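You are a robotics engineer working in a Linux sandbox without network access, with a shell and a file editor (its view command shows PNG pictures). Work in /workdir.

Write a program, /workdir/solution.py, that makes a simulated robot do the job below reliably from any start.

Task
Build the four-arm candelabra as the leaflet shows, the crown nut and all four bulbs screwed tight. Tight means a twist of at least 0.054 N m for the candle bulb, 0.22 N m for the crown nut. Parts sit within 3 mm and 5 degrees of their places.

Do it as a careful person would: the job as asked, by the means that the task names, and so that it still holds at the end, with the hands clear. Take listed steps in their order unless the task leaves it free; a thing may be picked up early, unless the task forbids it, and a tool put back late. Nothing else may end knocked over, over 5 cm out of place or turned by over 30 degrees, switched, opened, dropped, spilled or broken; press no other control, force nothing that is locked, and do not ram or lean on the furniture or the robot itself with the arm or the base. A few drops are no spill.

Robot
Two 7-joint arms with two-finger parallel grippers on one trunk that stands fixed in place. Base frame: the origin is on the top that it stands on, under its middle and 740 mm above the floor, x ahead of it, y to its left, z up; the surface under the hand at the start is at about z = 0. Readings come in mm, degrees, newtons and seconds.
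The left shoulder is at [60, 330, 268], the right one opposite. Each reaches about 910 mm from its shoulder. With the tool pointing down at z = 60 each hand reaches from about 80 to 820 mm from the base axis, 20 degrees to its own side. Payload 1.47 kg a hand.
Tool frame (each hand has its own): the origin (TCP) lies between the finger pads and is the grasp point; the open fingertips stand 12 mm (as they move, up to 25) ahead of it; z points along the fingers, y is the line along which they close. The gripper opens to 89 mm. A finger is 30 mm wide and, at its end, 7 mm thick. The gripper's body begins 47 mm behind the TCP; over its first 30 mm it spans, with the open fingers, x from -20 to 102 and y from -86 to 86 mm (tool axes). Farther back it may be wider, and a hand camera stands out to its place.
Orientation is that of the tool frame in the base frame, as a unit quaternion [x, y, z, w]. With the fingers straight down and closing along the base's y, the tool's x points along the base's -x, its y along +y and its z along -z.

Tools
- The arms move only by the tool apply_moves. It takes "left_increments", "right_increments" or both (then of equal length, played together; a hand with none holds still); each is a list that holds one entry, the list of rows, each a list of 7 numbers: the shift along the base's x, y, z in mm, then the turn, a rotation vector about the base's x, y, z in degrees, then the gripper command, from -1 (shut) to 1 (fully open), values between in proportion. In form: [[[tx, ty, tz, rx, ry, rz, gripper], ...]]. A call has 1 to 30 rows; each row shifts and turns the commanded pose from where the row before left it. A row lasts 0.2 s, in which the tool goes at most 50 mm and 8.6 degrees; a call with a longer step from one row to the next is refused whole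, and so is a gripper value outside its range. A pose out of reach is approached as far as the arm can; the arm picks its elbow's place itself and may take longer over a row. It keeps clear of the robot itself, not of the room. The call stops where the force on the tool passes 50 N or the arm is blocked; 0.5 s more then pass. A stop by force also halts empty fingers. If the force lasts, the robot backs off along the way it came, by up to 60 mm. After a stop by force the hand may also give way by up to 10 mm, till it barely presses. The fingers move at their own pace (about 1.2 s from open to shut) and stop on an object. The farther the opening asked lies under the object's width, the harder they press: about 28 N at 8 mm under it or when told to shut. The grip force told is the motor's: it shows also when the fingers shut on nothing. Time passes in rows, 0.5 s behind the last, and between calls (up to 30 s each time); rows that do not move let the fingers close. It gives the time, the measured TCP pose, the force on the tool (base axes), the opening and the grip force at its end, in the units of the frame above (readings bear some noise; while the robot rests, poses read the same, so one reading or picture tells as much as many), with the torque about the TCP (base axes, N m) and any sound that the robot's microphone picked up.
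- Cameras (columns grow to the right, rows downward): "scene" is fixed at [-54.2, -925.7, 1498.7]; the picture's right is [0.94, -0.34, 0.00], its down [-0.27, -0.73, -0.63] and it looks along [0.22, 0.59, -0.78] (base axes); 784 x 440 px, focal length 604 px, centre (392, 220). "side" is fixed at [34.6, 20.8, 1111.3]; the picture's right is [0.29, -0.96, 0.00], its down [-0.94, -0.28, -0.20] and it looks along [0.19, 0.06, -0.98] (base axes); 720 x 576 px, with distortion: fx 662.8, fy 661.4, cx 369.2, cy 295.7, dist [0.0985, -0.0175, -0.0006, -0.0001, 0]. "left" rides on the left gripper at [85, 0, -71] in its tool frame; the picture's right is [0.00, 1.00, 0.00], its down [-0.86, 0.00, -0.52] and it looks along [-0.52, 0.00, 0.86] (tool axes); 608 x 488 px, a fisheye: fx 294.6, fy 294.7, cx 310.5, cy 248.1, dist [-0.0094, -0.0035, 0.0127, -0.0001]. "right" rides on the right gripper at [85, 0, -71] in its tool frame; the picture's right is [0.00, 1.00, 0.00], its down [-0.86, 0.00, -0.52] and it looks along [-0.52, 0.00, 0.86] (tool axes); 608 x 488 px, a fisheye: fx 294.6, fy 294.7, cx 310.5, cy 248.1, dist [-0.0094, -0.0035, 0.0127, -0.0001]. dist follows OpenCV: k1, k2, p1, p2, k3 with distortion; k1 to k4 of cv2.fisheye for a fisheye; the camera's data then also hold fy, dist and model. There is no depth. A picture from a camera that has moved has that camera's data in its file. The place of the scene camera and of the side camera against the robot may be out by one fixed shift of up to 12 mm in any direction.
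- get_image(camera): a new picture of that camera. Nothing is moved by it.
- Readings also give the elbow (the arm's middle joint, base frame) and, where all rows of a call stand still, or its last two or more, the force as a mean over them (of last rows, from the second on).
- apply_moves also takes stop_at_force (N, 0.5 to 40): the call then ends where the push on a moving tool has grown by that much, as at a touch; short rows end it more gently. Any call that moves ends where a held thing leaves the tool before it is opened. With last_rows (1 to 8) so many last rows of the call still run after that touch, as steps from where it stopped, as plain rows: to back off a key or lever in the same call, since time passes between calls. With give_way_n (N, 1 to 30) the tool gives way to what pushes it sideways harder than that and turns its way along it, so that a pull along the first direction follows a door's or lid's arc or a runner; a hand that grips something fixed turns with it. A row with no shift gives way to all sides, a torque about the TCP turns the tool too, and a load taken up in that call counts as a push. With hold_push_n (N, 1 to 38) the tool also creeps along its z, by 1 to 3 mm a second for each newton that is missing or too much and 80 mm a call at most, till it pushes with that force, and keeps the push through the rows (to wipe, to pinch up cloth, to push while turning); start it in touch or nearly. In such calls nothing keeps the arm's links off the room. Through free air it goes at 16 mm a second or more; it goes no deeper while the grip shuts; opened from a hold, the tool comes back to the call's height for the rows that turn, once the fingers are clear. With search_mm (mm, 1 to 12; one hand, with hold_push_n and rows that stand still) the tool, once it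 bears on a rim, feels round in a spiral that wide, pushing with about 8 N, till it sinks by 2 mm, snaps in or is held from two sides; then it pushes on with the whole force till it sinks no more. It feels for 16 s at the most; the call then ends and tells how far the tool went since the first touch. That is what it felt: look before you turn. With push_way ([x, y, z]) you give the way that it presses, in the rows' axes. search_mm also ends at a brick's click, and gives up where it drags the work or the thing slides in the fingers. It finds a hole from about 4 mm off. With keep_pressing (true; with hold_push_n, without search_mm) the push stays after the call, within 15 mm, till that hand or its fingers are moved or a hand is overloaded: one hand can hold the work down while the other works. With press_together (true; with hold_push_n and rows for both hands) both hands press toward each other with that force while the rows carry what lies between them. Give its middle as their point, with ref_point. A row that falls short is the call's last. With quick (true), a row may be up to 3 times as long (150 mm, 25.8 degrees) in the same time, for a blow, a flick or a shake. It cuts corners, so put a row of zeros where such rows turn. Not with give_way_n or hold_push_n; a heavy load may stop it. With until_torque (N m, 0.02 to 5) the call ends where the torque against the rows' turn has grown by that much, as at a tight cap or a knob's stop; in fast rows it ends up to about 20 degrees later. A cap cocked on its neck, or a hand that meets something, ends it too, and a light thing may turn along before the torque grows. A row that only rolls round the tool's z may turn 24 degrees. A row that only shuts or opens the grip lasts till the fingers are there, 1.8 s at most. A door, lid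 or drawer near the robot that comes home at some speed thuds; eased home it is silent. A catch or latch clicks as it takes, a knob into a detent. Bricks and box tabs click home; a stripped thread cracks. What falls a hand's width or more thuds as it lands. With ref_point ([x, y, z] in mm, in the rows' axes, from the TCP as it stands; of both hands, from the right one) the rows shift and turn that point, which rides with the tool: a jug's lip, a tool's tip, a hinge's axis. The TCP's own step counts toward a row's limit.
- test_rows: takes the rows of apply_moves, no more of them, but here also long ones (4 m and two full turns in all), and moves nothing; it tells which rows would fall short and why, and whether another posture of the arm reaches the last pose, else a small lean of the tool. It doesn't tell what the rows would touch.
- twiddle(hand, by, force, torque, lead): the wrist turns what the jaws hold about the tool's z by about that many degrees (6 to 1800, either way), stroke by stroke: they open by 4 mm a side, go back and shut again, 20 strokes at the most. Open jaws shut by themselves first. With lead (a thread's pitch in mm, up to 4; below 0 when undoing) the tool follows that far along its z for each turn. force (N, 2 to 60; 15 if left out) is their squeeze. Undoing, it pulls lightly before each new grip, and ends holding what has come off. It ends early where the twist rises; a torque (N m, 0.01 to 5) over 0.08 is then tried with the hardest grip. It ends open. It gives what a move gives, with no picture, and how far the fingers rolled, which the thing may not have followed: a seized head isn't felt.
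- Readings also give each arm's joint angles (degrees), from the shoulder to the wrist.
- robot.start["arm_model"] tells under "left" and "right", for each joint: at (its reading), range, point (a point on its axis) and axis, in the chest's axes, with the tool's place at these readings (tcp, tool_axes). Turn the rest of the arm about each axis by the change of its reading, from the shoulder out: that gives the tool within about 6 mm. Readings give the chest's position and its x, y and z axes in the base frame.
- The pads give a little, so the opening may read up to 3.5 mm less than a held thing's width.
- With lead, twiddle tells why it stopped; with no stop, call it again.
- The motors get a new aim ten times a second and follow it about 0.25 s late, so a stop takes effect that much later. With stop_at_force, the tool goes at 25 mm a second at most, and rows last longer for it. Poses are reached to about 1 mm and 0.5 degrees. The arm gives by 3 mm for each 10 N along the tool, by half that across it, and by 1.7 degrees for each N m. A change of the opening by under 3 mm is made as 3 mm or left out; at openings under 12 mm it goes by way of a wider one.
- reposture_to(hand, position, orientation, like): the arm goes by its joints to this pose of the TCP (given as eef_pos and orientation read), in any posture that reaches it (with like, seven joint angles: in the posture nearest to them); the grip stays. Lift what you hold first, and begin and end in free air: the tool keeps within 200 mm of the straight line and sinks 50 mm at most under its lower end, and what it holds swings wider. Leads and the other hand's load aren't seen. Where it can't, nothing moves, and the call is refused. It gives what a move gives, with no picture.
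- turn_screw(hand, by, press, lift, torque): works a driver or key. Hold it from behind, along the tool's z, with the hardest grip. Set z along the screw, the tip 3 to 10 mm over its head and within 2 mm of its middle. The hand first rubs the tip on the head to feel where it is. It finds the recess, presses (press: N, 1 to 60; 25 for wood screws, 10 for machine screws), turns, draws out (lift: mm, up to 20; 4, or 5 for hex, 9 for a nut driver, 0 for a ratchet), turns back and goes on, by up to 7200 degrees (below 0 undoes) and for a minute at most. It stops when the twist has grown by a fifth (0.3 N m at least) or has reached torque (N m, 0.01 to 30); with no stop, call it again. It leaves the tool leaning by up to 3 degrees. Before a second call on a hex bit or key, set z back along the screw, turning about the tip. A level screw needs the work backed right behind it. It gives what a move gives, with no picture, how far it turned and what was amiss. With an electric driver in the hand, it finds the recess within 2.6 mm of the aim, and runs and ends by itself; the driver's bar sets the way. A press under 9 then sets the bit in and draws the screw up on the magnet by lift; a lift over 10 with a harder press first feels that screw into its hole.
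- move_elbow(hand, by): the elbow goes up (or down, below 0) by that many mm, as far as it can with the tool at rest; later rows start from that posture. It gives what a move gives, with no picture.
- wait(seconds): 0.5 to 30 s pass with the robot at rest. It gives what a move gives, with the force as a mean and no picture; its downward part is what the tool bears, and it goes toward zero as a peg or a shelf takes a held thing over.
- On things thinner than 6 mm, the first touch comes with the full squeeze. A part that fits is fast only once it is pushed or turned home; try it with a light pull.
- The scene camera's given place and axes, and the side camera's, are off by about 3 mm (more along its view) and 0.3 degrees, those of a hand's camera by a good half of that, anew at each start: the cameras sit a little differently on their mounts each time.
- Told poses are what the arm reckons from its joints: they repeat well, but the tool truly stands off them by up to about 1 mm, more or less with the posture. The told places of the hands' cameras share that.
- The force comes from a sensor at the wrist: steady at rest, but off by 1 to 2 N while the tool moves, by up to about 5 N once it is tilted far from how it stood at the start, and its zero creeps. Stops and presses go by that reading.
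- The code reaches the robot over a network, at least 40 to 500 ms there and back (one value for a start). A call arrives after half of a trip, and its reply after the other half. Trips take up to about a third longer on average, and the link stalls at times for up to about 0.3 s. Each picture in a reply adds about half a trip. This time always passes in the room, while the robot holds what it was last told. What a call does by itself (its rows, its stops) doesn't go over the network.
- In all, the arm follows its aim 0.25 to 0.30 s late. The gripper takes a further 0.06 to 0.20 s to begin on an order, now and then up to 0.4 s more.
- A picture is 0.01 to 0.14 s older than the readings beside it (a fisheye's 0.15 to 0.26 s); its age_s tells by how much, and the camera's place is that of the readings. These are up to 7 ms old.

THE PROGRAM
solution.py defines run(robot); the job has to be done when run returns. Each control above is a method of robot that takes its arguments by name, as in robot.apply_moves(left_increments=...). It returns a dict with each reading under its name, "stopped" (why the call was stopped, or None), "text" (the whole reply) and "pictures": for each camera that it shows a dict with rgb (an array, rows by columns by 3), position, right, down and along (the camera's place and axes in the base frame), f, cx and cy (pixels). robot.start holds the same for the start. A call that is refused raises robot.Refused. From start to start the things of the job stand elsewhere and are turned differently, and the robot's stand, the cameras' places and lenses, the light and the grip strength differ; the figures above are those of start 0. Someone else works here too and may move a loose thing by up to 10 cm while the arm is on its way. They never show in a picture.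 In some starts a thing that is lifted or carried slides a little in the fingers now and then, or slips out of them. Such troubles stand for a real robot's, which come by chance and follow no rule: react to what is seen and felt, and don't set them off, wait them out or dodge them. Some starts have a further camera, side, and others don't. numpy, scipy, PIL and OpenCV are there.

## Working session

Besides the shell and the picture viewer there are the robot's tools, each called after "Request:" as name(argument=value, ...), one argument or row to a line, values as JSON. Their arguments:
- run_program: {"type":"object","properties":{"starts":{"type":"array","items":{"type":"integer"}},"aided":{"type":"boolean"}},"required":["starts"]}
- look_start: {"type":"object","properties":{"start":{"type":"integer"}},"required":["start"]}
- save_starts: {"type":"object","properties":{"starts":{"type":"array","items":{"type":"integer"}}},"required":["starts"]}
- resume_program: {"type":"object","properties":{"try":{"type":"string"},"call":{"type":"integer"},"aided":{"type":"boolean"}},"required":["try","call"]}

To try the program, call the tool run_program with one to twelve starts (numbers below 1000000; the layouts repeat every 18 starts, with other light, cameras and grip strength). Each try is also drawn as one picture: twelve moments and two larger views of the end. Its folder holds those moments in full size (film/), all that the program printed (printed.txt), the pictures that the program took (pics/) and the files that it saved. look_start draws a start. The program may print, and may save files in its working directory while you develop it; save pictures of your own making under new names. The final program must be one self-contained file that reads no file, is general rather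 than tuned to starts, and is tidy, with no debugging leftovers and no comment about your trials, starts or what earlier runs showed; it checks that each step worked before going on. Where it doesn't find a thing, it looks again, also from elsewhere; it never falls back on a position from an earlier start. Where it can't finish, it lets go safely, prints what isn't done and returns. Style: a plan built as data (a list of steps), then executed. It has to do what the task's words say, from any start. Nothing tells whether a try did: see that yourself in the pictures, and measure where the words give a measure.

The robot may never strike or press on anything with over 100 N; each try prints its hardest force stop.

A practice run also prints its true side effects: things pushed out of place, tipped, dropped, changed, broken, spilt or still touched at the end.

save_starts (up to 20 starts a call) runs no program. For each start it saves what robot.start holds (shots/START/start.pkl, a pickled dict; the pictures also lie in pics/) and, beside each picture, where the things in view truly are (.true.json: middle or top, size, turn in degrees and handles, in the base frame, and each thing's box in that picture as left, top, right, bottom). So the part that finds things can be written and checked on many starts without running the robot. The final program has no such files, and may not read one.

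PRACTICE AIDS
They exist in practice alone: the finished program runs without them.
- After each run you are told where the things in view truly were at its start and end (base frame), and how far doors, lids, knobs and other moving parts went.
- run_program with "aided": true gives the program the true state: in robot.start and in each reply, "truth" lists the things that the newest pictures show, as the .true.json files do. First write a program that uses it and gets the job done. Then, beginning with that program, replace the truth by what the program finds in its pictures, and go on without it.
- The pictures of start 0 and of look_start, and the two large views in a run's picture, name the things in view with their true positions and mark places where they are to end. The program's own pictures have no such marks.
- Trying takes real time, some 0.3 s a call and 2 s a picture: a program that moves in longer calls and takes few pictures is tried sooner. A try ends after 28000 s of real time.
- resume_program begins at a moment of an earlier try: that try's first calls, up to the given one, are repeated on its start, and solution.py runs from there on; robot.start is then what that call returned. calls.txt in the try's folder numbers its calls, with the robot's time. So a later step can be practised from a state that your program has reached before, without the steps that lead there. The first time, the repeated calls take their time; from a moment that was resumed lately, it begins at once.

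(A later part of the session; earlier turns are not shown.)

```bash
cd /workdir; cat src/a_*.py src/b_*.py src/c_*.py
```

```text
"""Builds the four-arm candelabra: arms, crown nut, drip cups, sleeves and bulbs.

Lengths are mm and angles degrees. A pose of a hand is (x, y, z, yaw, lean x, lean y):
the tool points down, is leant by the lean vector and then turned about the vertical by yaw.
"""
import contextlib
import copy
import functools
import heapq
import itertools
from collections import namedtuple

import cv2
import numpy as np
from scipy import ndimage
from scipy.spatial import cKDTree
from scipy.spatial.transform import Rotation


# ---------------------------------------------------------------- geometry

UP = np.array([0.0, 0.0, 1.0])
DOWN = np.diag([-1.0, 1.0, -1.0])


def turn(vector):
    return cv2.Rodrigues(np.radians(vector, dtype=float))[0]


def turn_of(matrix):
    return Rotation.from_matrix(matrix).as_rotvec(degrees=True)


def spin(angle):
    return turn([0, 0, angle])


def way(angle):
    angle = np.radians(angle)
    return np.stack([np.cos(angle), np.sin(angle), 0 * angle], -1)


def bearing(v):
    return np.degrees(np.arctan2(v[1], v[0]))


def length(v):
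    return np.linalg.norm(v, axis=-1)


def unit(v):
    return v / (length(v)[..., None] + 1e-12)


def wrap(angle, period=360):
    return (angle + period / 2) % period - period / 2


def tilt(axis):
    return np.degrees(np.arccos(np.clip(axis[2], -1, 1)))


def swing(axis):
    """The shortest turn that takes the vertical to the axis."""
    return tilt(axis) * way(bearing(axis) + 90)


def grid(*axes):
    return np.stack(np.meshgrid(*axes, indexing="ij"), -1)


def spaced(low, high, step):
    """The middles of equal parts of a stretch, about a step apart."""
    count = max(1, round((high - low) / step))
    return low + (np.arange(count) + 0.5) * (high - low) / count


def thinned(points, step):
    """The indices of about one point to each cube of that side."""
    return np.unique(np.round(points / step), axis=0, return_index=True)[1]


def box(x, y, z, step):
    """Points on the faces of a box."""
    points = grid(*[np.linspace(a, b, 2 + int(abs(b - a) / step)) for a, b in (x, y, z)])
    outer = np.ones(points.shape[:3], bool)
    outer[1:-1, 1:-1, 1:-1] = False
    return points[outer]


def pose_of(point, yaw, lean=(0, 0)):
    return np.array([*point, yaw, lean[0], lean[1]], float)


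def axes_of(pose):
    return spin(pose[3]) @ turn([pose[4], pose[5], 0]) @ DOWN


def shifted(pose, shift):
    return pose + np.r_[shift, 0, 0, 0]


class Frame:
    """A rigid placement: axes R and origin p."""

    def __init__(self, R, p):
        self.R, self.p = np.array(R, float), np.array(p, float)

    def __call__(self, points):
        return points @ self.R.T + self.p

    def __matmul__(self, other):
        return Frame(self.R @ other.R, self(other.p))

    def inverse(self):
        return Frame(self.R.T, -self.p @ self.R)

    def moved(self, change):
        """Shifted and turned by six numbers in its own axes."""
        return self @ Frame(turn(change[3:]), change[:3])

    @property
    def axis(self):
        return self.R[:, 2]

    @property
    def yaw(self):
        return bearing(self.R[:, 0])


def standing(point, yaw=0):
    return Frame(spin(yaw), point)


def frame_of(pose):
    return Frame(axes_of(pose), pose[:3])


def pose_near(frame, yaw):
    """A tool frame as the pose whose yaw is nearest to the one given."""
    level = frame.R @ DOWN
    lean = swing(level[:, 2])
    own = bearing((turn(-lean) @ level)[:, 0])
    return pose_of(frame.p, yaw + wrap(own - yaw), spin(-own) @ lean)


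def backed(pose, distance):
    """The pose drawn back along the tool."""
    return shifted(pose, -distance * axes_of(pose)[:, 2])


def between(poses, step, degrees):
    """The poses from the first on through the others, no farther apart than the step and the degrees."""
    for a, b in zip(poses, poses[1:]):
        turned = abs(b[3] - a[3]) + length(b[4:] - a[4:])
        yield from np.linspace(a, b, 1 + int(np.ceil(max(length(b[:3] - a[:3]) / step, turned / degrees, 1))))[1:]


def cheapest_first(options, surcharge):
    """Gives (cost, option) pairs in the order of cost plus a surcharge that is worked out only when needed."""
    heap = [(cost, number, False, option) for number, (cost, option) in enumerate(options) if cost < np.inf]
    heapq.heapify(heap)
    while heap:
        cost, number, full, option = heapq.heappop(heap)
        if full:
            yield cost, option
        elif (extra := surcharge(option)) < np.inf:
            heapq.heappush(heap, (cost + extra, number, True, option))


# ---------------------------------------------------------------- shapes

TABLE, GOLD, WOOD, TEAL, CREAM, DARK, WHITE, HIDDEN = 1, 2, 4, 8, 16, 32, 64, 128
GLINT_OR_SHADE = {TEAL: WHITE, WHITE: CREAM | DARK, CREAM: WHITE | WOOD | DARK}
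ORIGIN = standing([0, 0, 0])


class Solid:
    """A closed profile of (radius, height) corners, outside upward, turned about the frame's z.

    With oblong it has four sides, and is that many times as long as wide.
    Each of its edges is a row of four vectors: a point, the tangent and the normals of the two faces.
    """

    def __init__(self, colour, profile, frame=ORIGIN, oblong=0):
        self.colour, self.frame, self.oblong = colour, frame, oblong
        self.corners = np.array(profile, float)
        self.steps = np.roll(self.corners, -1, 0) - self.corners
        sides = 4 if oblong else int(np.clip(2.5 * self.corners[:, 0].max(), 20, 96))
        half, normals, rows = 180 / sides, unit(self.steps[:, ::-1] * [1, -1]), []

        def at(flat, angle):
            return flat[0] * way(angle) + flat[1] * UP

        for corner, step, normal, before in zip(self.corners, self.steps, normals, np.roll(normals, 1, 0)):
            width = corner[0] * np.tan(np.radians(half))
            if corner[0] > 0:
                rows += [[at(corner, 0) + [0, s, 0], way(90), at(before, 0), at(normal, 0)]
                         for s in spaced(-width, width, 2.5)]
            if corner[0] + step[0] / 2 > 0:
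                rows += [[at((corner + s * unit(step)) / [np.cos(np.radians(half)), 1], half), at(unit(step), half),
                          at(normal, 0), at(normal, 2 * half)] for s in spaced(0, length(step), 2.5)]
        edges = np.concatenate([np.array(rows) @ spin(2 * half * k).T for k in range(sides)])
        edges[:, 0, 0] *= oblong or 1
        self.edges = carried(edges, frame)

    def contains(self, points):
        x, y, z = self.frame.inverse()(points).T
        r, inside = np.maximum(abs(x) / self.oblong, abs(y)) if self.oblong else np.hypot(x, y), np.zeros(len(z), bool)
        for (r0, z0), (dr, dz) in zip(self.corners, self.steps):
            if dz:
                inside ^= ((z0 > z) != (z0 + dz > z)) & (r < r0 + (z - z0) * dr / dz)
        return inside


def carried(edges, frame):
    return edges @ frame.R.T + np.outer([1, 0, 0, 0], frame.p)


def tube(colour, radius, path):
    ends = np.array([[x, 0, z] for x, z in path], float)
    pieces = [Solid(colour, [(0, 0), (radius, 0), (radius, length(b - a)), (0, length(b - a))],
                    Frame(turn(swing(unit(b - a))), a)) for a, b in zip(ends, ends[1:])]
    for piece in pieces:
        piece.edges = piece.edges[abs(piece.edges[:, 1] @ piece.frame.axis) > 0.5]
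    return pieces


class Shape:
    """What a kind of thing looks like; skin samples its surface. Furniture has a skin only."""

    def __init__(self, name, solids=(), skin=None, colour=None):
        self.name, self.solids = name, solids
        if solids:
            self.edges = np.concatenate([solid.edges for solid in solids])
            colours = np.concatenate([[solid.colour] * len(solid.edges) for solid in solids])
            self.edge_colours = np.array([colour | GLINT_OR_SHADE.get(colour, 0) for colour in colours])
            few = thinned(self.edges[:, 0], 3.5)
            self.skin, self.colours = self.edges[few, 0], colours[few]
        else:
            self.skin, self.colours = skin, np.full(len(skin), colour)
        self.colour = np.bincount(self.colours).argmax()
        self.middle = (self.skin.min(0) + self.skin.max(0)) / 2
        self.upended = Frame(DOWN, self.middle - DOWN @ self.middle)


class Thing:
    def __init__(self, shape, frame):
        self.shape, self.frame = shape, frame

    @property
    def middle(self):
        return self.frame(self.shape.middle)

    @property
    def skin(self):
        return self.frame(self.shape.skin)


SOCKET_AT, HUB_TOP, HOLDER_AT = 21, 84, 88

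ARM = Shape("arm", [
    Solid(GOLD, [(0, -20.7), (4.7, -20.7), (4.7, 0), (0, 0)], oblong=1),
    Solid(GOLD, [(0, 0), (6.8, 0), (6.8, 13.3), (0, 13.3)], standing([1.2, 0, 0]), oblong=1.15),
    *tube(GOLD, 3.6, [(9, 8.3), (27, 8.7), (41, 2), (51.2, -10.2), (67.8, -16.8), (81.3, -10.7), (88, 0.5), (88, 8)]),
    Solid(GOLD, [(0, 8), (4.5, 8), (13.9, 16.1), (13.9, 20.2), (0, 20.2)], standing([HOLDER_AT, 0, 0])),
    Solid(DARK, [(6.9, 20.2), (8.9, 20.2), (8.9, 62.1), (6.9, 62.1)], standing([HOLDER_AT, 0, 0]))])
STAND = Shape("stand", [
    Solid(GOLD, [(0, 0), (72, 0), (72, 4), (13, 21), (10, 32), (16, 42), (9, 55), (34, 55), (34, HUB_TOP),
                 (7.5, HUB_TOP), (7.5, 96), (4, 96), (4, 110), (0, 110)]),
    *[Solid(GOLD, [(5, 82), (5.1, 82), (5.1, HUB_TOP), (5, HUB_TOP)], standing(SOCKET_AT * way(90 * k)), oblong=1)
      for k in range(4)]])
NUT = Shape("crown nut", [
    Solid(GOLD, [(0, 0), (29, 0), (29, 4), (13.8, 4), (13.8, 23.6), (5.5, 32.3), (2, 46), (0, 46)])])
CUP = Shape("drip cup", [
    Solid(TEAL, [(9.7, 0), (15, 0), (23.9, 4.6), (24.1, 14), (21.4, 14), (20.6, 5.9), (14, 3.8), (9.7, 3.8)])])
SLEEVE = Shape("sleeve", [Solid(CREAM, [(9.5, 0), (12.5, 0), (12.5, 38.2), (9.5, 38.2)])])
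BULB = Shape("bulb", [Solid(WHITE, [(0, 0), (4, 0), (6.4, 3), (6.4, 17), (10.7, 21), (17, 34), (17.9, 44), (17.2, 53),
                                   (12.5, 66), (8.4, 76), (2, 86), (0, 86)])])
ARM_RACK = Shape("arm rack", colour=WOOD, skin=np.vstack(
    [box((-67, 67), (-114, 114), (10, 10), 5)] + [box((x - 13, x + 13), (-114, 114), (10, 36), 5) for x in (-45, 45)]))
BULB_RACK = Shape("bulb rack", colour=WOOD, skin=box((-30, 30), (-114, 114), (4, 24), 5))
LEAFLET = Shape("leaflet", colour=WHITE, skin=box((0, 0), (-208, 208), (0, 297), 6) @ turn([0, 27.5, 0]).T + 3 * UP)


# ---------------------------------------------------------------- the gripper

OPEN = 89.0


def fingertip(opening):
    """How far the fingertips stand ahead of the TCP."""
    return np.interp(opening, [0, 17, 44, 66, OPEN], [24.2, 24.8, 23.2, 19, 11.7])


def jaw_boxes(opening):
    """The fingers, their links and the gripper's body, as spans along the tool's x, y and z."""
    inner, tip = opening / 2, fingertip(opening)
    jaw = [((-16, 16), (inner, inner + 7.5), (tip - 42, tip)),
           ((-11, 11), (inner + 4, inner + 14), (tip - 44, tip - 7)),
           ((-16, 16), (inner + 2, inner + 30), (tip - 58, tip - 42)),
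           ((-16, 16), (inner + 8, 56 + opening / 3), (-90, tip - 58)),
           ((-22, 30), (0, 20), (-100, -48)), ((-22, 32), (20, 53), (-100, -48))]
    return jaw + [(x, (-y[1], -y[0]), z) for x, y, z in jaw]


WRIST = np.vstack([box((-58, -30), (-30, 30), (-122, -82), 8), box((30, 112), (-17, 17), (-130, -66), 8),
                   box((-38, 38), (-38, 38), (-185, -100), 12), box((-48, 48), (-48, 48), (-290, -185), 16)])


@functools.lru_cache(None)
def gripper_skin(opening):
    return np.vstack([box(*spans, 4 if spans[2][1] > 0 else 7) for spans in jaw_boxes(opening)] + [WRIST])


# ---------------------------------------------------------------- pictures

CAMERA = Frame([[0, -0.8559, -0.5171], [1, 0, 0], [0, -0.5171, 0.8559]], [85, 0, -70.4])


def colour_labels(rgb):
    """For each pixel, the colours that it may be of, judged against the table's in the same picture."""
    r, g, b = np.log(cv2.GaussianBlur(rgb.astype(np.float32), (0, 0), 0.7) + 2).transpose(2, 0, 1)
    tones = np.stack([r - g, g - b, (r + g + b) / 3])
    table = (tones[0] > 0.3) & (tones[1] < 0.5 * tones[0]) & (tones[2] > 3.6)
    usual = np.median(tones[:, table], 1) if table.mean() > 0.02 else np.array([0.49, 0.12, 4.43])
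    red, yellow, light = tones - usual[:, None, None]
    neutral = (red > -0.78) & (red < -0.24)
    labels = (TABLE * ((red > -0.15) & (yellow < 0.16)) + GOLD * (yellow > 0.52) + TEAL * (red < -0.66)
              + WOOD * ((yellow > 0.2) & (yellow < 0.6) & (red > -0.33))
              + CREAM * (neutral & (yellow > -0.03) & (red + yellow < -0.05) & (light > -0.9))
              + WHITE * (neutral & (yellow < 0.07) & (light > -0.3))
              + DARK * ((light < -1.1) | neutral & (yellow < 0.1) & (light < -0.1)))
    return labels.astype(np.uint8)


def sampled(image, pixels):
    return cv2.remap(image, pixels.astype(np.float32), None, cv2.INTER_LINEAR)


class View:
    """A picture with its camera. A hand's camera comes with its mount's correction and the gripper's opening."""

    def __init__(self, picture, mount=np.zeros(6), opening=None):
        told = np.array([picture["right"], picture["down"], picture["along"]]).T
        self.tool = Frame(Rotation.from_matrix(told).as_matrix(), picture["position"]) @ CAMERA.inverse()
        self.rgb = np.array(picture["rgb"], np.uint8)
        self.focal = np.array([picture["f"], picture.get("fy", picture["f"])])
        self.centre = np.array([picture["cx"], picture["cy"]])
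        self.fisheye, self.dist = picture.get("model") == "fisheye", picture.get("dist", [0])
        self.mount, self.labels = mount, colour_labels(self.rgb)
        if opening is not None:
            rows, columns = np.indices(self.labels.shape)
            self.labels[np.hypot(columns - self.centre[0], rows - self.centre[1]) > 0.49 * len(columns[0])] = HIDDEN
            self.cover_gripper(self.tool, opening)

    @property
    def camera(self):
        return self.tool @ Frame(turn(self.mount[3:]) @ CAMERA.R, CAMERA.p + self.mount[:3])

    def pixels(self, points):
        q = self.camera.inverse()(points)
        r = np.hypot(q[..., 0], q[..., 1]) + 1e-9
        angle = np.minimum(np.arctan2(r, q[..., 2]), 1.4)
        out = angle * np.polyval([*self.dist[::-1], 1], angle ** 2) if self.fisheye else np.tan(angle)
        return q[..., :2] * (out / r)[..., None] * self.focal + self.centre

    def cover(self, points):
        """Marks what lies behind a convex body as hidden."""
        hull = cv2.convexHull(np.round(self.pixels(points)).astype(np.int32))
        cv2.fillConvexPoly(self.labels, hull, HIDDEN)
        cv2.polylines(self.labels, [hull], True, HIDDEN, 3)

    def cover_gripper(self, tool, opening):
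        for spans in jaw_boxes(opening):
            self.cover(tool(box(*spans, 12)))

    def without(self, things):
        """A copy in which the pixels that these things account for are of no colour."""
        view = copy.copy(self)
        view.labels = self.labels.copy()
        for thing in things:
            pixels = self.pixels(thing.skin)
            x, y = np.round(pixels[self.labels_at(pixels) != HIDDEN]).astype(int).T
            mask = np.zeros_like(self.labels)
            mask[y, x] = HIDDEN - 1 if thing.shape is LEAFLET else np.bitwise_or.reduce(thing.shape.colours)
            size = 3 + 2 * int(4 * self.focal[0] / length(thing.middle - self.camera.p))
            view.labels[cv2.dilate(mask, np.ones((size, size))) & self.labels > 0] = 0
        return view

    def labels_at(self, pixels):
        rows, columns = self.labels.shape
        x, y = np.moveaxis(np.round(pixels).astype(int), -1, 0)
        within = (x > 0) & (x < columns - 1) & (y > 0) & (y < rows - 1)
        return np.where(within, self.labels[y * within, x * within], HIDDEN)
```

```bash
cd /workdir; cat src/d_*.py src/e_*.py
```

```text
# ---------------------------------------------------------------- finding and measuring

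def outline(view, things):
    """The edges of the things that the view shows, their colours, and which of them are contours."""
    edges = np.concatenate([carried(thing.shape.edges, thing.frame) for thing in things])
    colours = np.concatenate([thing.shape.edge_colours for thing in things])
    sight = unit(view.camera.p - edges[:, 0])
    facing = np.einsum("nfc,nc->nf", edges[:, 2:], sight) > 0
    contour = facing[:, 0] != facing[:, 1]
    crease = facing.all(1) & (np.sum(edges[:, 2] * edges[:, 3], 1) < 0.72)
    shown = np.flatnonzero(contour | crease)
    shown = shown[view.labels_at(view.pixels(edges[shown, 0])) != HIDDEN]
    starts = edges[shown, 0] + 0.4 * (edges[shown, 2] + edges[shown, 3])
    rays = starts[:, None] + sight[shown, None] * np.geomspace(1.5, 110, 36)[:, None]
    blocked = np.zeros(rays.shape[:2], bool)
    for thing in things:
        points = thing.frame.inverse()(rays)
        near = ((points > thing.shape.skin.min(0) - 1) & (points < thing.shape.skin.max(0) + 1)).all(2)
        for solid in thing.shape.solids:
            blocked[near] |= solid.contains(points[near])
    shown = shown[~blocked.any(1)]
    return edges[shown], colours[shown], contour[shown]


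def sightings(view, edges, colours, contour, reach):
    """Seeks each edge across itself, within reach pixels: where it is, its normal and a weight."""
    at = view.pixels(edges[:, 0])
    along = unit(view.pixels(edges[:, 0] + 0.1 * edges[:, 1]) - at)
    normal = along[:, ::-1] * [1, -1]
    outward = view.pixels(edges[:, 0] + 0.1 * (edges[:, 2] + edges[:, 3])) - at
    normal *= np.where(np.sum(normal * outward, 1, keepdims=True) < 0, -1, 1)
    steps = np.arange(-reach - 2.5, reach + 2.6, 0.5)
    across = at[:, None] + normal[:, None] * steps[:, None]
    image = view.rgb.astype(np.float32)
    profile = sum(sampled(image, across + k * along[:, None]) for k in (-1, 0, 1)) / 3
    fall = length(profile[:, 2:-6] + profile[:, 3:-5] - profile[:, 5:-3] - profile[:, 6:-2]) / 3
    labels = view.labels_at(across)
    own = labels & colours[:, None] > 0
    inner, outer = own[:, :-8] | own[:, 2:-6], own[:, 8:]
    trust = np.where(contour[:, None], inner * (1 - 0.6 * outer), 0.4 * (inner | outer))
    trust = (trust * (labels[:, :-8] != HIDDEN) * (labels[:, 8:] != HIDDEN))[:, 1:-1]
    before, peak, after, steps = fall[:, :-2], fall[:, 1:-1], fall[:, 2:], steps[5:-5]
    score = np.sqrt(peak) * (peak >= before) * (peak >= after) * (peak > 7) * trust * (1 - 0.5 * (steps / reach) ** 2)
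    best = np.arange(len(at)), score.argmax(1)
    shift = steps[best[1]] + 0.25 * (after - before)[best] / np.maximum((2 * peak - before - after)[best], 1e-3)
    weight = (score[best] > 0) * np.minimum(1, peak[best] / 25) * np.maximum(trust[best], 0.6)
    return at + normal * np.clip(shift, -reach - 1, reach + 1)[:, None], normal, weight


def solve(errors, weights, x, spread, scale):
    """Robust least squares, with x held toward zero by its spread."""
    free = np.flatnonzero(spread)
    for _ in range(3):
        error = errors(x)
        slopes = np.stack([(errors(x + step) - error) / 0.01 for step in 0.01 * np.eye(len(x))[free]], 1)
        pull = slopes.T * weights / (1 + (error / scale) ** 2) / (3 * scale) ** 2
        hold = 1 / np.square(spread[free])
        x = x.copy()
        x[free] -= np.linalg.solve(pull @ slopes + np.diag(hold), pull @ error + x[free] * hold)
    return x


def fit(views, things, pivot, spread, reaches=(6, 4, 2, 2), within=np.inf):
    """Moves the things as one body till their edges fall on those in the views.

    spread tells how far they may shift along and turn about the pivot's axes; only edges within
    that distance of the pivot count.
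    Gives the motion and the share of the contour that was found.
    """
    def motion(x):
        return pivot.moved(x) @ pivot.inverse()

    def errors(x):
        move = motion(x)
        return np.concatenate([np.sum((view.pixels(move(points)) - at) * normal, 1)
                               for view, points, at, normal, _, _ in seen])

    x = np.zeros(6)
    for reach in reaches:
        seen = []
        for view in views:
            edges, colours, contour = outline(view, [Thing(t.shape, motion(x) @ t.frame) for t in things])
            near = length(edges[:, 0] - pivot.p) < within
            if near.any():
                seen.append((view, motion(x).inverse()(edges[near, 0]),
                             *sightings(view, edges[near], colours[near], contour[near], reach), contour[near]))
        if not seen:
            return ORIGIN, 0
        weights, contour = (np.concatenate([entry[k] for entry in seen]) for k in (4, 5))
        x = solve(errors, weights, x, np.array(spread, float), max(0.45, reach / 4))
    return motion(x), np.sum(contour & (weights > 0) & (abs(errors(x)) < 1.3)) / (contour.sum() + 8)


def fit_slid(view, thing, pads, angles, spread):
    """Fits a part that may have slid along the fingers and swung between their pads: its frame and the share found."""
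    fits = []
    for angle, slide in itertools.product(angles, (0, 7)):
        frame = pads.moved([0, 0, slide, 0, angle, 0]) @ pads.inverse() @ thing.frame
        motion, found = fit([view], [Thing(thing.shape, frame)], pads, spread, (10, 6, 4, 2, 2))
        fits.append((motion @ frame, found - (abs(angle) + slide) / 1000))
    return max(fits, key=lambda entry: entry[1])


def probes(shape, rest):
    """Points on a shape that rests so, with their colours, and points beside it; all from its middle."""
    random = np.random.default_rng(0)
    skin = rest(shape.skin) - rest(shape.middle) * [1, 1, 0]
    margin = 6 if shape.solids else 12
    chosen, aside = random.choice(len(skin), 20000), margin * way(random.uniform(0, 360, 20000))
    rim = np.flatnonzero(cKDTree(skin[:, :2]).query((skin[chosen] + aside)[:, :2])[0] > 0.85 * margin)[:32]
    anywhere = chosen[:16 if shape.solids else 0]
    return (np.vstack([skin[anywhere], skin[chosen[rim]] - 0.45 * aside[rim]]),
            shape.colours[np.r_[anywhere, chosen[rim]]], skin[chosen[rim]] + aside[rim])


def share(views, points, colours, unseen=0.4):
    """For each point, the share of the views that show it in that colour."""
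    hits = seen = 0
    for view in views:
        labels = view.labels_at(view.pixels(points))
        hits, seen = hits + (labels & colours > 0), seen + (labels != HIDDEN)
    return np.where(seen, hits / np.maximum(seen, 1), unseen)


def guesses(views, shape, rest, spots, allowed, count):
    """The likeliest frames of a shape that rests so on one of the spots, a grid of table points."""
    inside, colours, beside = probes(shape, rest)
    there = share(views, spots + np.median(inside[:, 2]) * UP, shape.colour) > 0.4
    spots = spots[ndimage.binary_dilation(there, iterations=4) & allowed]
    round_one = shape in (NUT, CUP, SLEEVE, BULB, STAND) and abs(rest.axis[2]) > 0.99
    step = 360 if round_one else np.clip(300 / length(inside[:, :2]).max(), 3, 15)
    found = []
    for yaw in np.arange(0, 360, step):
        on, off = inside @ spin(yaw).T, beside @ spin(yaw).T
        likely = spots[share(views, spots[:, None] + on[:6], colours[:6]).mean(1) > 0.45]
        scores = (share(views, likely[:, None] + on, colours).mean(1)
                  - (share(views, likely[:, None] + off, shape.colour) ** 2).mean(1))
        found += [(scores[k], likely[k], yaw) for k in np.flatnonzero(scores > 0.2)]
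    best = []
    for score, spot, yaw in sorted(found, key=lambda entry: -entry[0]):
        if len(best) < count and all(length(spot - other) > 22 for other, _ in best):
            best.append((spot, standing(spot, yaw) @ standing(-rest(shape.middle) * [1, 1, 0]) @ rest))
            best[-1][1].score = score  #DEV
    return [frame for _, frame in best]


def attitudes(views, shape, point, count):
    """The likeliest frames of a shape that lies in any way about the point, bred from random ones."""
    random, corner = np.random.default_rng(0), point - 105
    cube = corner + grid(*[np.arange(0, 210, 3.0)] * 3)
    volumes = {colour: ndimage.gaussian_filter(share(views, cube, colour, 0) ** 2 * (cube[..., 2] > -1), 0.8)
               for colour in set(shape.colours)}
    chosen, centre = random.choice(len(shape.skin), 120), shape.skin[shape.colours == shape.colour].mean(0)

    def scores(turns, places):
        points = 0.95 * (shape.skin[chosen] - centre) @ turns.as_matrix().transpose(0, 2, 1) + places[:, None]
        return sum(ndimage.map_coordinates(volume, (points[:, shape.colours[chosen] == colour] - corner).T / 3,
                                           order=1).sum(0) for colour, volume in volumes.items())

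    turns, places = Rotation.random(400, random), point + random.normal(0, 5, (400, 3))
    best = scores(turns, places)
    for size in np.geomspace(6, 0.6, 70):
        new_turns = Rotation.from_rotvec(random.normal(0, 3 * size, places.shape), degrees=True) * turns
        new_places = places + random.normal(0, size, places.shape)
        new = scores(new_turns, new_places)
        turns[new > best], places[new > best] = new_turns[new > best], new_places[new > best]
        best = np.maximum(best, new)
    frames, marks = [], []
    for k in np.argsort(-best):
        frame = Frame(turns[k].as_matrix(), places[k]) @ standing(-centre)
        mark = np.r_[frame.p, 40 * frame.axis, frame(shape.middle)]
        if len(frames) < count and all(length(mark - other) > 14 for other in marks):
            frames.append(frame)
            marks.append(mark)
            frame.score = best[k]  #DEV
    return frames


def finger_edges():
    """The sharp edges of the open fingers that a hand's own camera sees."""
    lines = [([16.5, 51.1, -3.9], [16.5, 51.1, 7.1], [0, 1, 0]), ([16.5, 47.1, 9.1], [16.5, 49.8, 9.1], [0, 0, 1]),
             ([-10, 44.4, 10.5], [10, 44.4, 10.5], [0, 0, 1]), ([-14.1, 44.4, -19.5], [-14.1, 44.4, 5.5], [0, -1, 0])]
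    edges = np.array([[point, unit(np.subtract(b, a)), outward, outward]
                      for a, b, outward in lines for point in np.linspace(a, b, 10)])
    return np.concatenate([edges, edges * [1, -1, 1]])


def calibrate(views, mount, stand):
    """Corrects a camera's mount, and the stand's frame, by the fingers and the stand in that camera's views."""
    bare = [copy.copy(view) for view in views]
    for view in bare:
        view.labels = colour_labels(view.rgb)
    fingers = finger_edges()

    def errors(x):
        mount[:] = x[:6]
        return np.concatenate([np.sum((view.pixels((holder or stand.moved(x[6:]))(points)) - at) * normal, 1)
                               for view, holder, points, at, normal, _ in seen])

    x = np.zeros(12)
    for reach in (10, 10, 6, 3, 2, 2):
        seen, frame = [], stand.moved(x[6:])
        for view, own in zip(views, bare):
            edges, colours, contour = outline(view, [Thing(STAND, frame)])
            seen.append((view, None, frame.inverse()(edges[:, 0]), *sightings(view, edges, colours, contour, reach)))
            seen.append((view, view.tool, fingers[:, 0], *sightings(
                own, carried(fingers, view.tool), np.full(len(fingers), DARK), np.ones(len(fingers), bool), reach)))
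        weights = np.concatenate([entry[-1] for entry in seen])
        x = solve(errors, weights, x, np.array([2, 2, 2, 0.3, 0.3, 0.3, 5, 5, 1, 0, 0, 5]), max(0.45, reach / 4))
        found = np.mean((weights > 0) & (abs(errors(x)) < 1.3))
    return stand.moved(x[6:]), found


def socket_yaw(views, stand):
    """The turn of the stand, within a quarter turn about its present one, at which its sockets look darkest."""
    yaws, light = stand.yaw + np.arange(-45, 45), 0
    for view in views:
        hub = stand.moved([0, 0, HUB_TOP, 0, 0, 0])
        hub = fit([view], [Thing(STAND, stand)], hub, [4, 4, 0, 0, 0, 0], (10, 6, 3))[0] @ hub
        points = hub.p + (SOCKET_AT * way(yaws[:, None] + [0, 90, 180, 270]))[:, :, None] + 2.5 * way(np.arange(6) * 60)
        pixels = view.pixels(points.reshape(len(yaws), -1, 3))
        if (view.labels_at(pixels) != HIDDEN).all():
            light = light + np.log(sampled(view.rgb[..., 1], pixels) + 5.0).mean(1)
    return yaws[np.argmin(ndimage.uniform_filter1d(light + 0.0 * yaws, 15, mode="wrap"))]


# ---------------------------------------------------------------- hands

STILL = np.zeros(6)
WRIST_BACK, WRIST_ASIDE, ARM_LENGTH = 247, 76, 630
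MID_WIND = 180
GIVE = np.array([0.15, 0.15, 0.3])
PADS = standing([0, 0, 12])


class Failed(Exception):
    """A try at a step did not work."""


class Held(Thing):
    """A part in the tool's frame. It is doubted once the hand's own camera finds less of its contour than is due."""

    def __init__(self, shape, frame, grip):
        super().__init__(shape, frame)
        self.grip, self.width, self.doubted, self.due, self.home = grip, grip.width, False, 0.4, None


class Hand:
    """One arm with its gripper and camera.

    aim is the pose last commanded, and refuge the point in free air from which the hand went in among the things.
    """

    def __init__(self, robot, side):
        self.robot, self.side = robot, side
        self.sign = 1 if side == "left" else -1
        self.shoulder = np.array(robot.start["chest position"]) + [60, 330 * self.sign, 0]
        self.mount, self.offsets, self.held, self.refuge, self.parked = np.zeros(6), [], None, None, False
        self.call("wait", seconds=0.5)
        self.aim, self.opening = self.measured(), min(OPEN, self.width)

    def call(self, control, **arguments):
        try:
            self.reply = getattr(self.robot, control)(**arguments)
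        except self.robot.Refused as refusal:
            raise Failed(f"the {self.side} arm refused: {refusal}")
        trace(self, control, arguments)  #DEV

    def read(self, name):
        return np.array(self.reply[f"{self.side}_{name}"], float)

    @property
    def width(self):
        return float(self.read("width"))

    @property
    def body(self):
        """Points on the gripper and on what it holds, in the tool's frame."""
        return np.vstack([gripper_skin(round(self.width))] + ([self.held.skin] if self.held else []))

    def heading(self, point):
        return bearing(point[:3] - self.shoulder)

    def wind(self, pose):
        """How far the last joint is wound up in the pose: from about 0 to 360 degrees."""
        return self.sign * (pose[3] - self.heading(pose))

    def unwound(self, pose):
        """How much of a full clockwise stroke of the last joint the pose has used up."""
        return abs(self.wind(pose) - MID_WIND - 135 * self.sign)

    def posed(self, point, wind, lean=0):
        return pose_of(point, self.heading(point) + self.sign * wind, (0, lean))

    def pose_for(self, frame, wind=MID_WIND):
        return pose_near(frame, self.heading(frame.p) + self.sign * wind)

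    def around(self, radius, heading, z):
        """A point by its distance from the arm's column and its angle toward the arm's own side."""
        return self.shoulder * [1, 1, 0] + radius * way(self.sign * heading) + z * UP

    def measured(self):
        frame = Frame(Rotation.from_quat(self.read("orientation")).as_matrix(), self.read("eef_pos"))
        return self.pose_for(frame, self.read("joint angles")[6] + MID_WIND)

    def wrist(self, pose):
        """Where the end of the forearm is in the pose."""
        frame = frame_of(pose)
        return frame(WRIST_ASIDE * unit(frame.inverse()(self.shoulder) * [1, 1, 0]) - WRIST_BACK * UP)

    def stretch(self, pose):
        return length(self.wrist(pose) - self.shoulder)

    def strain(self, pose):
        """A cost for poses near the arm's limits or near the other arm's column; endless beyond them."""
        wrist, far = backed(pose, WRIST_BACK), self.stretch(pose)
        near = length(wrist[:2] - self.shoulder[:2])
        rival = min(length(point[:2] - self.shoulder[:2] * [1, -1]) for point in (pose, wrist))
        if near < np.interp(wrist[2], [300, 400], [200, 155]) or far > ARM_LENGTH or rival < 185:
            return np.inf
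        return ((max(0, 240 - near) + max(0, far - 590) + max(0, 290 - rival) + 5 * max(0, 220 - rival)) / 20
                + max(0, abs(self.wind(pose) - MID_WIND) - 145) / 7)

    def way_over(self, start, goal, z):
        """Poses on an arc round the column from above the start to above the goal, at that height and in reach."""
        ends = np.array([[length((pose[:3] - self.shoulder)[:2]), self.heading(pose), self.wind(pose), *pose[4:]]
                         for pose in (start, goal)])
        count = 2 + int(max(abs(ends[1] - ends[0]) / [130, 17, 60, 17, 17]))
        for radius, heading, wind, *lean in np.linspace(*ends, count):
            pose = pose_of(self.around(radius, self.sign * heading, z), heading + self.sign * wind, lean)
            nearest = min(radius, (backed(pose, WRIST_BACK)[:3] - self.shoulder) @ way(heading))
            yield shifted(pose, way(heading) * (max(0, 235 - nearest) - 1.2 * max(0, self.stretch(pose) - 615)))

    def rows(self, goals, step, degrees):
        """Rows from the aim through the goals, rounded as the robot rounds them."""
        rows, at = [], frame_of(self.aim)
        for pose in between([self.aim, *goals], step, degrees):
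            row = np.round(np.r_[pose[:3] - at.p, turn_of(axes_of(pose) @ at.R.T)], 1)
            at = Frame(turn(row[3:]) @ at.R, at.p + row[:3])
            rows.append(row)
        return rows

    def increments(self, rows):
        return {f"{self.side}_increments": [[[*map(float, row), 2 * self.opening / OPEN - 1] for row in rows]]}

    def shortfall(self, goals):
        """Why the arm could not go through the goals; empty if it can."""
        try:
            text = self.robot.test_rows(**self.increments(self.rows(goals, 400, 90)))["text"]
        except self.robot.Refused as refusal:
            say("   REFUSED", refusal)  #DEV
            return str(refusal)
        "fall short" in text and say("   unreachable", self.side, goals[-1], text[:300].replace("\n", " "))  #DEV
        return text if "fall short" in text else ""

    def hop(self, goal):
        """Moves a short way by the joints, so that the elbow ends straight up; under rows it drifts round."""
        like = [-self.sign * self.heading(backed(goal, WRIST_BACK)), -15, 0, 130, 0, 70,
                float(np.clip(self.wind(goal) - MID_WIND, -165, 165))]
        try:
            self.call("reposture_to", hand=self.side, position=goal[:3].tolist(), like=like,
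                      orientation=Rotation.from_matrix(axes_of(goal)).as_quat().tolist())
        except Failed:
            say("   HOP REFUSED", goal)  #DEV
            return self.move(goal)
        return self.arrived(goal)

    def move(self, *goals, step=40, degrees=8, rest=0, **options):
        """Moves through the goals and tells whether it arrived."""
        rows = self.rows(goals, step, degrees) + [STILL] * rest
        for first in range(0, len(rows), 30):
            self.call("apply_moves", **self.increments(rows[first:first + 30]), **options)
            if self.reply["stopped"]:
                break
        return self.arrived(goals[-1], "hold_push_n" in options)

    def arrived(self, goal, pressed=False):
        """Takes stock after a move: where the hand is, and whether it still holds its part."""
        now, self.parked = self.measured(), False
        arrived = not self.reply["stopped"] and length(now[:3] - goal[:3]) < 6 and length(now[3:] - goal[3:]) < 3
        if arrived and not pressed:
            self.aim = goal + 0.3 * (now - goal)
        else:
            self.aim = shifted(now, -GIVE * self.read("wrist_force"))
        if self.held and (abs(self.width - self.held.width) > 3 or "left the tool" in str(self.reply["stopped"])):
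            self.grip(0)
            self.held.width = self.width
            if self.width < 3:
                name, self.held = self.held.shape.name, None
                raise Failed(f"the {name} slipped out of the fingers")
        return arrived

    def go(self, *goals, **options):
        if not self.move(*goals, **options):
            raise Failed(f"the {self.side} hand was held up")

    def grip(self, opening):
        self.opening = min(opening, OPEN)
        self.call("apply_moves", **self.increments([STILL]))

    def work(self, control, **arguments):
        """Runs one of the robot's own routines and takes over from where that leaves the hand."""
        self.call(control, hand=self.side, **arguments)
        self.aim = self.measured()
        self.opening = self.opening if self.held else min(OPEN, self.width)

    def carries(self):
        """Where the held thing is."""
        return frame_of(self.measured()) @ self.held.frame

    def view(self):
        picture = self.robot.get_image(camera=self.side)["pictures"][self.side]
        view = View(picture, self.mount, self.width)
        self.offsets.append(view.tool.p - self.read("eef_pos"))
        view.tool.p -= np.median(self.offsets, axis=0)
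        keep(self, view, picture)  #DEV
        return view

    def look(self):
        """A view of what lies beyond the hand; a held part is gauged in it and then blotted out."""
        view = self.view()
        if self.held:
            self.gauge(view)
            for solid in self.held.shape.solids:
                view.cover((view.tool @ self.held.frame)(solid.edges[::5, 0]))
        return view

    def gauge(self, view):
        """Follows by the hand's own camera how the held part lies between the fingers."""
        held, pads = self.held, view.tool @ PADS
        thing = Thing(held.shape, view.tool @ held.frame)
        motion, kept = fit([view], [thing], pads, [1.5, 0.4, 0, 0.6, 0, 0], (4, 3, 2))
        frame, found = motion @ thing.frame, kept
        change = pads.inverse() @ motion @ pads  #DEV
        say("   GAUGE", view.tag, thing.shape.name, kept, change.p, turn_of(change.R))  #DEV
        if kept < 0.68:
            slid, found = fit_slid(view, thing, pads, (0, -8, 8, -18, 18, -30, 30), [2, 0.4, 3, 0.6, 5, 0])
            if found > kept + 0.1 or length(motion(pads.p) - pads.p) > 1.6:
                frame, held.doubted = slid, True
                change = pads.inverse() @ slid @ thing.frame.inverse() @ pads  #DEV
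                say("   SLID", found, change.p, turn_of(change.R))  #DEV
        held.doubted = found < held.due or held.doubted and held.shape is ARM
        if found >= 0.4:
            held.frame = view.tool.inverse() @ frame

    def remeasure(self, aside):
        """Measures how the held part has slid or swung, from a view of its side and then from the own camera."""
        held, own = self.held, self.view()
        aside.cover_gripper(own.tool, self.width)
        thing, pads = Thing(held.shape, own.tool @ held.frame), own.tool @ PADS
        frame, found = fit_slid(aside, thing, pads, range(-60, 61, 12), [6, 0, 6, 0, 10, 0])
        change = pads.inverse() @ frame @ held.frame.inverse() @ PADS  #DEV
        say("   ASIDE", aside.tag, found, change.p, turn_of(change.R))  #DEV
        if found < 0.4:
            raise Failed(f"the {held.shape.name} was not made out between the fingers")
        motion, found = fit([own], [Thing(held.shape, frame)], pads, [1.5, 0.5, 1, 0.6, 0.5, 0.3], (5, 3, 2, 2))
        change = pads.inverse() @ motion @ frame @ held.frame.inverse() @ PADS  #DEV
        say("   OWN", own.tag, found, change.p, turn_of(change.R))  #DEV
        held.frame, held.doubted, held.due = own.tool.inverse() @ motion @ frame, False, min(0.4, found / 2)
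```

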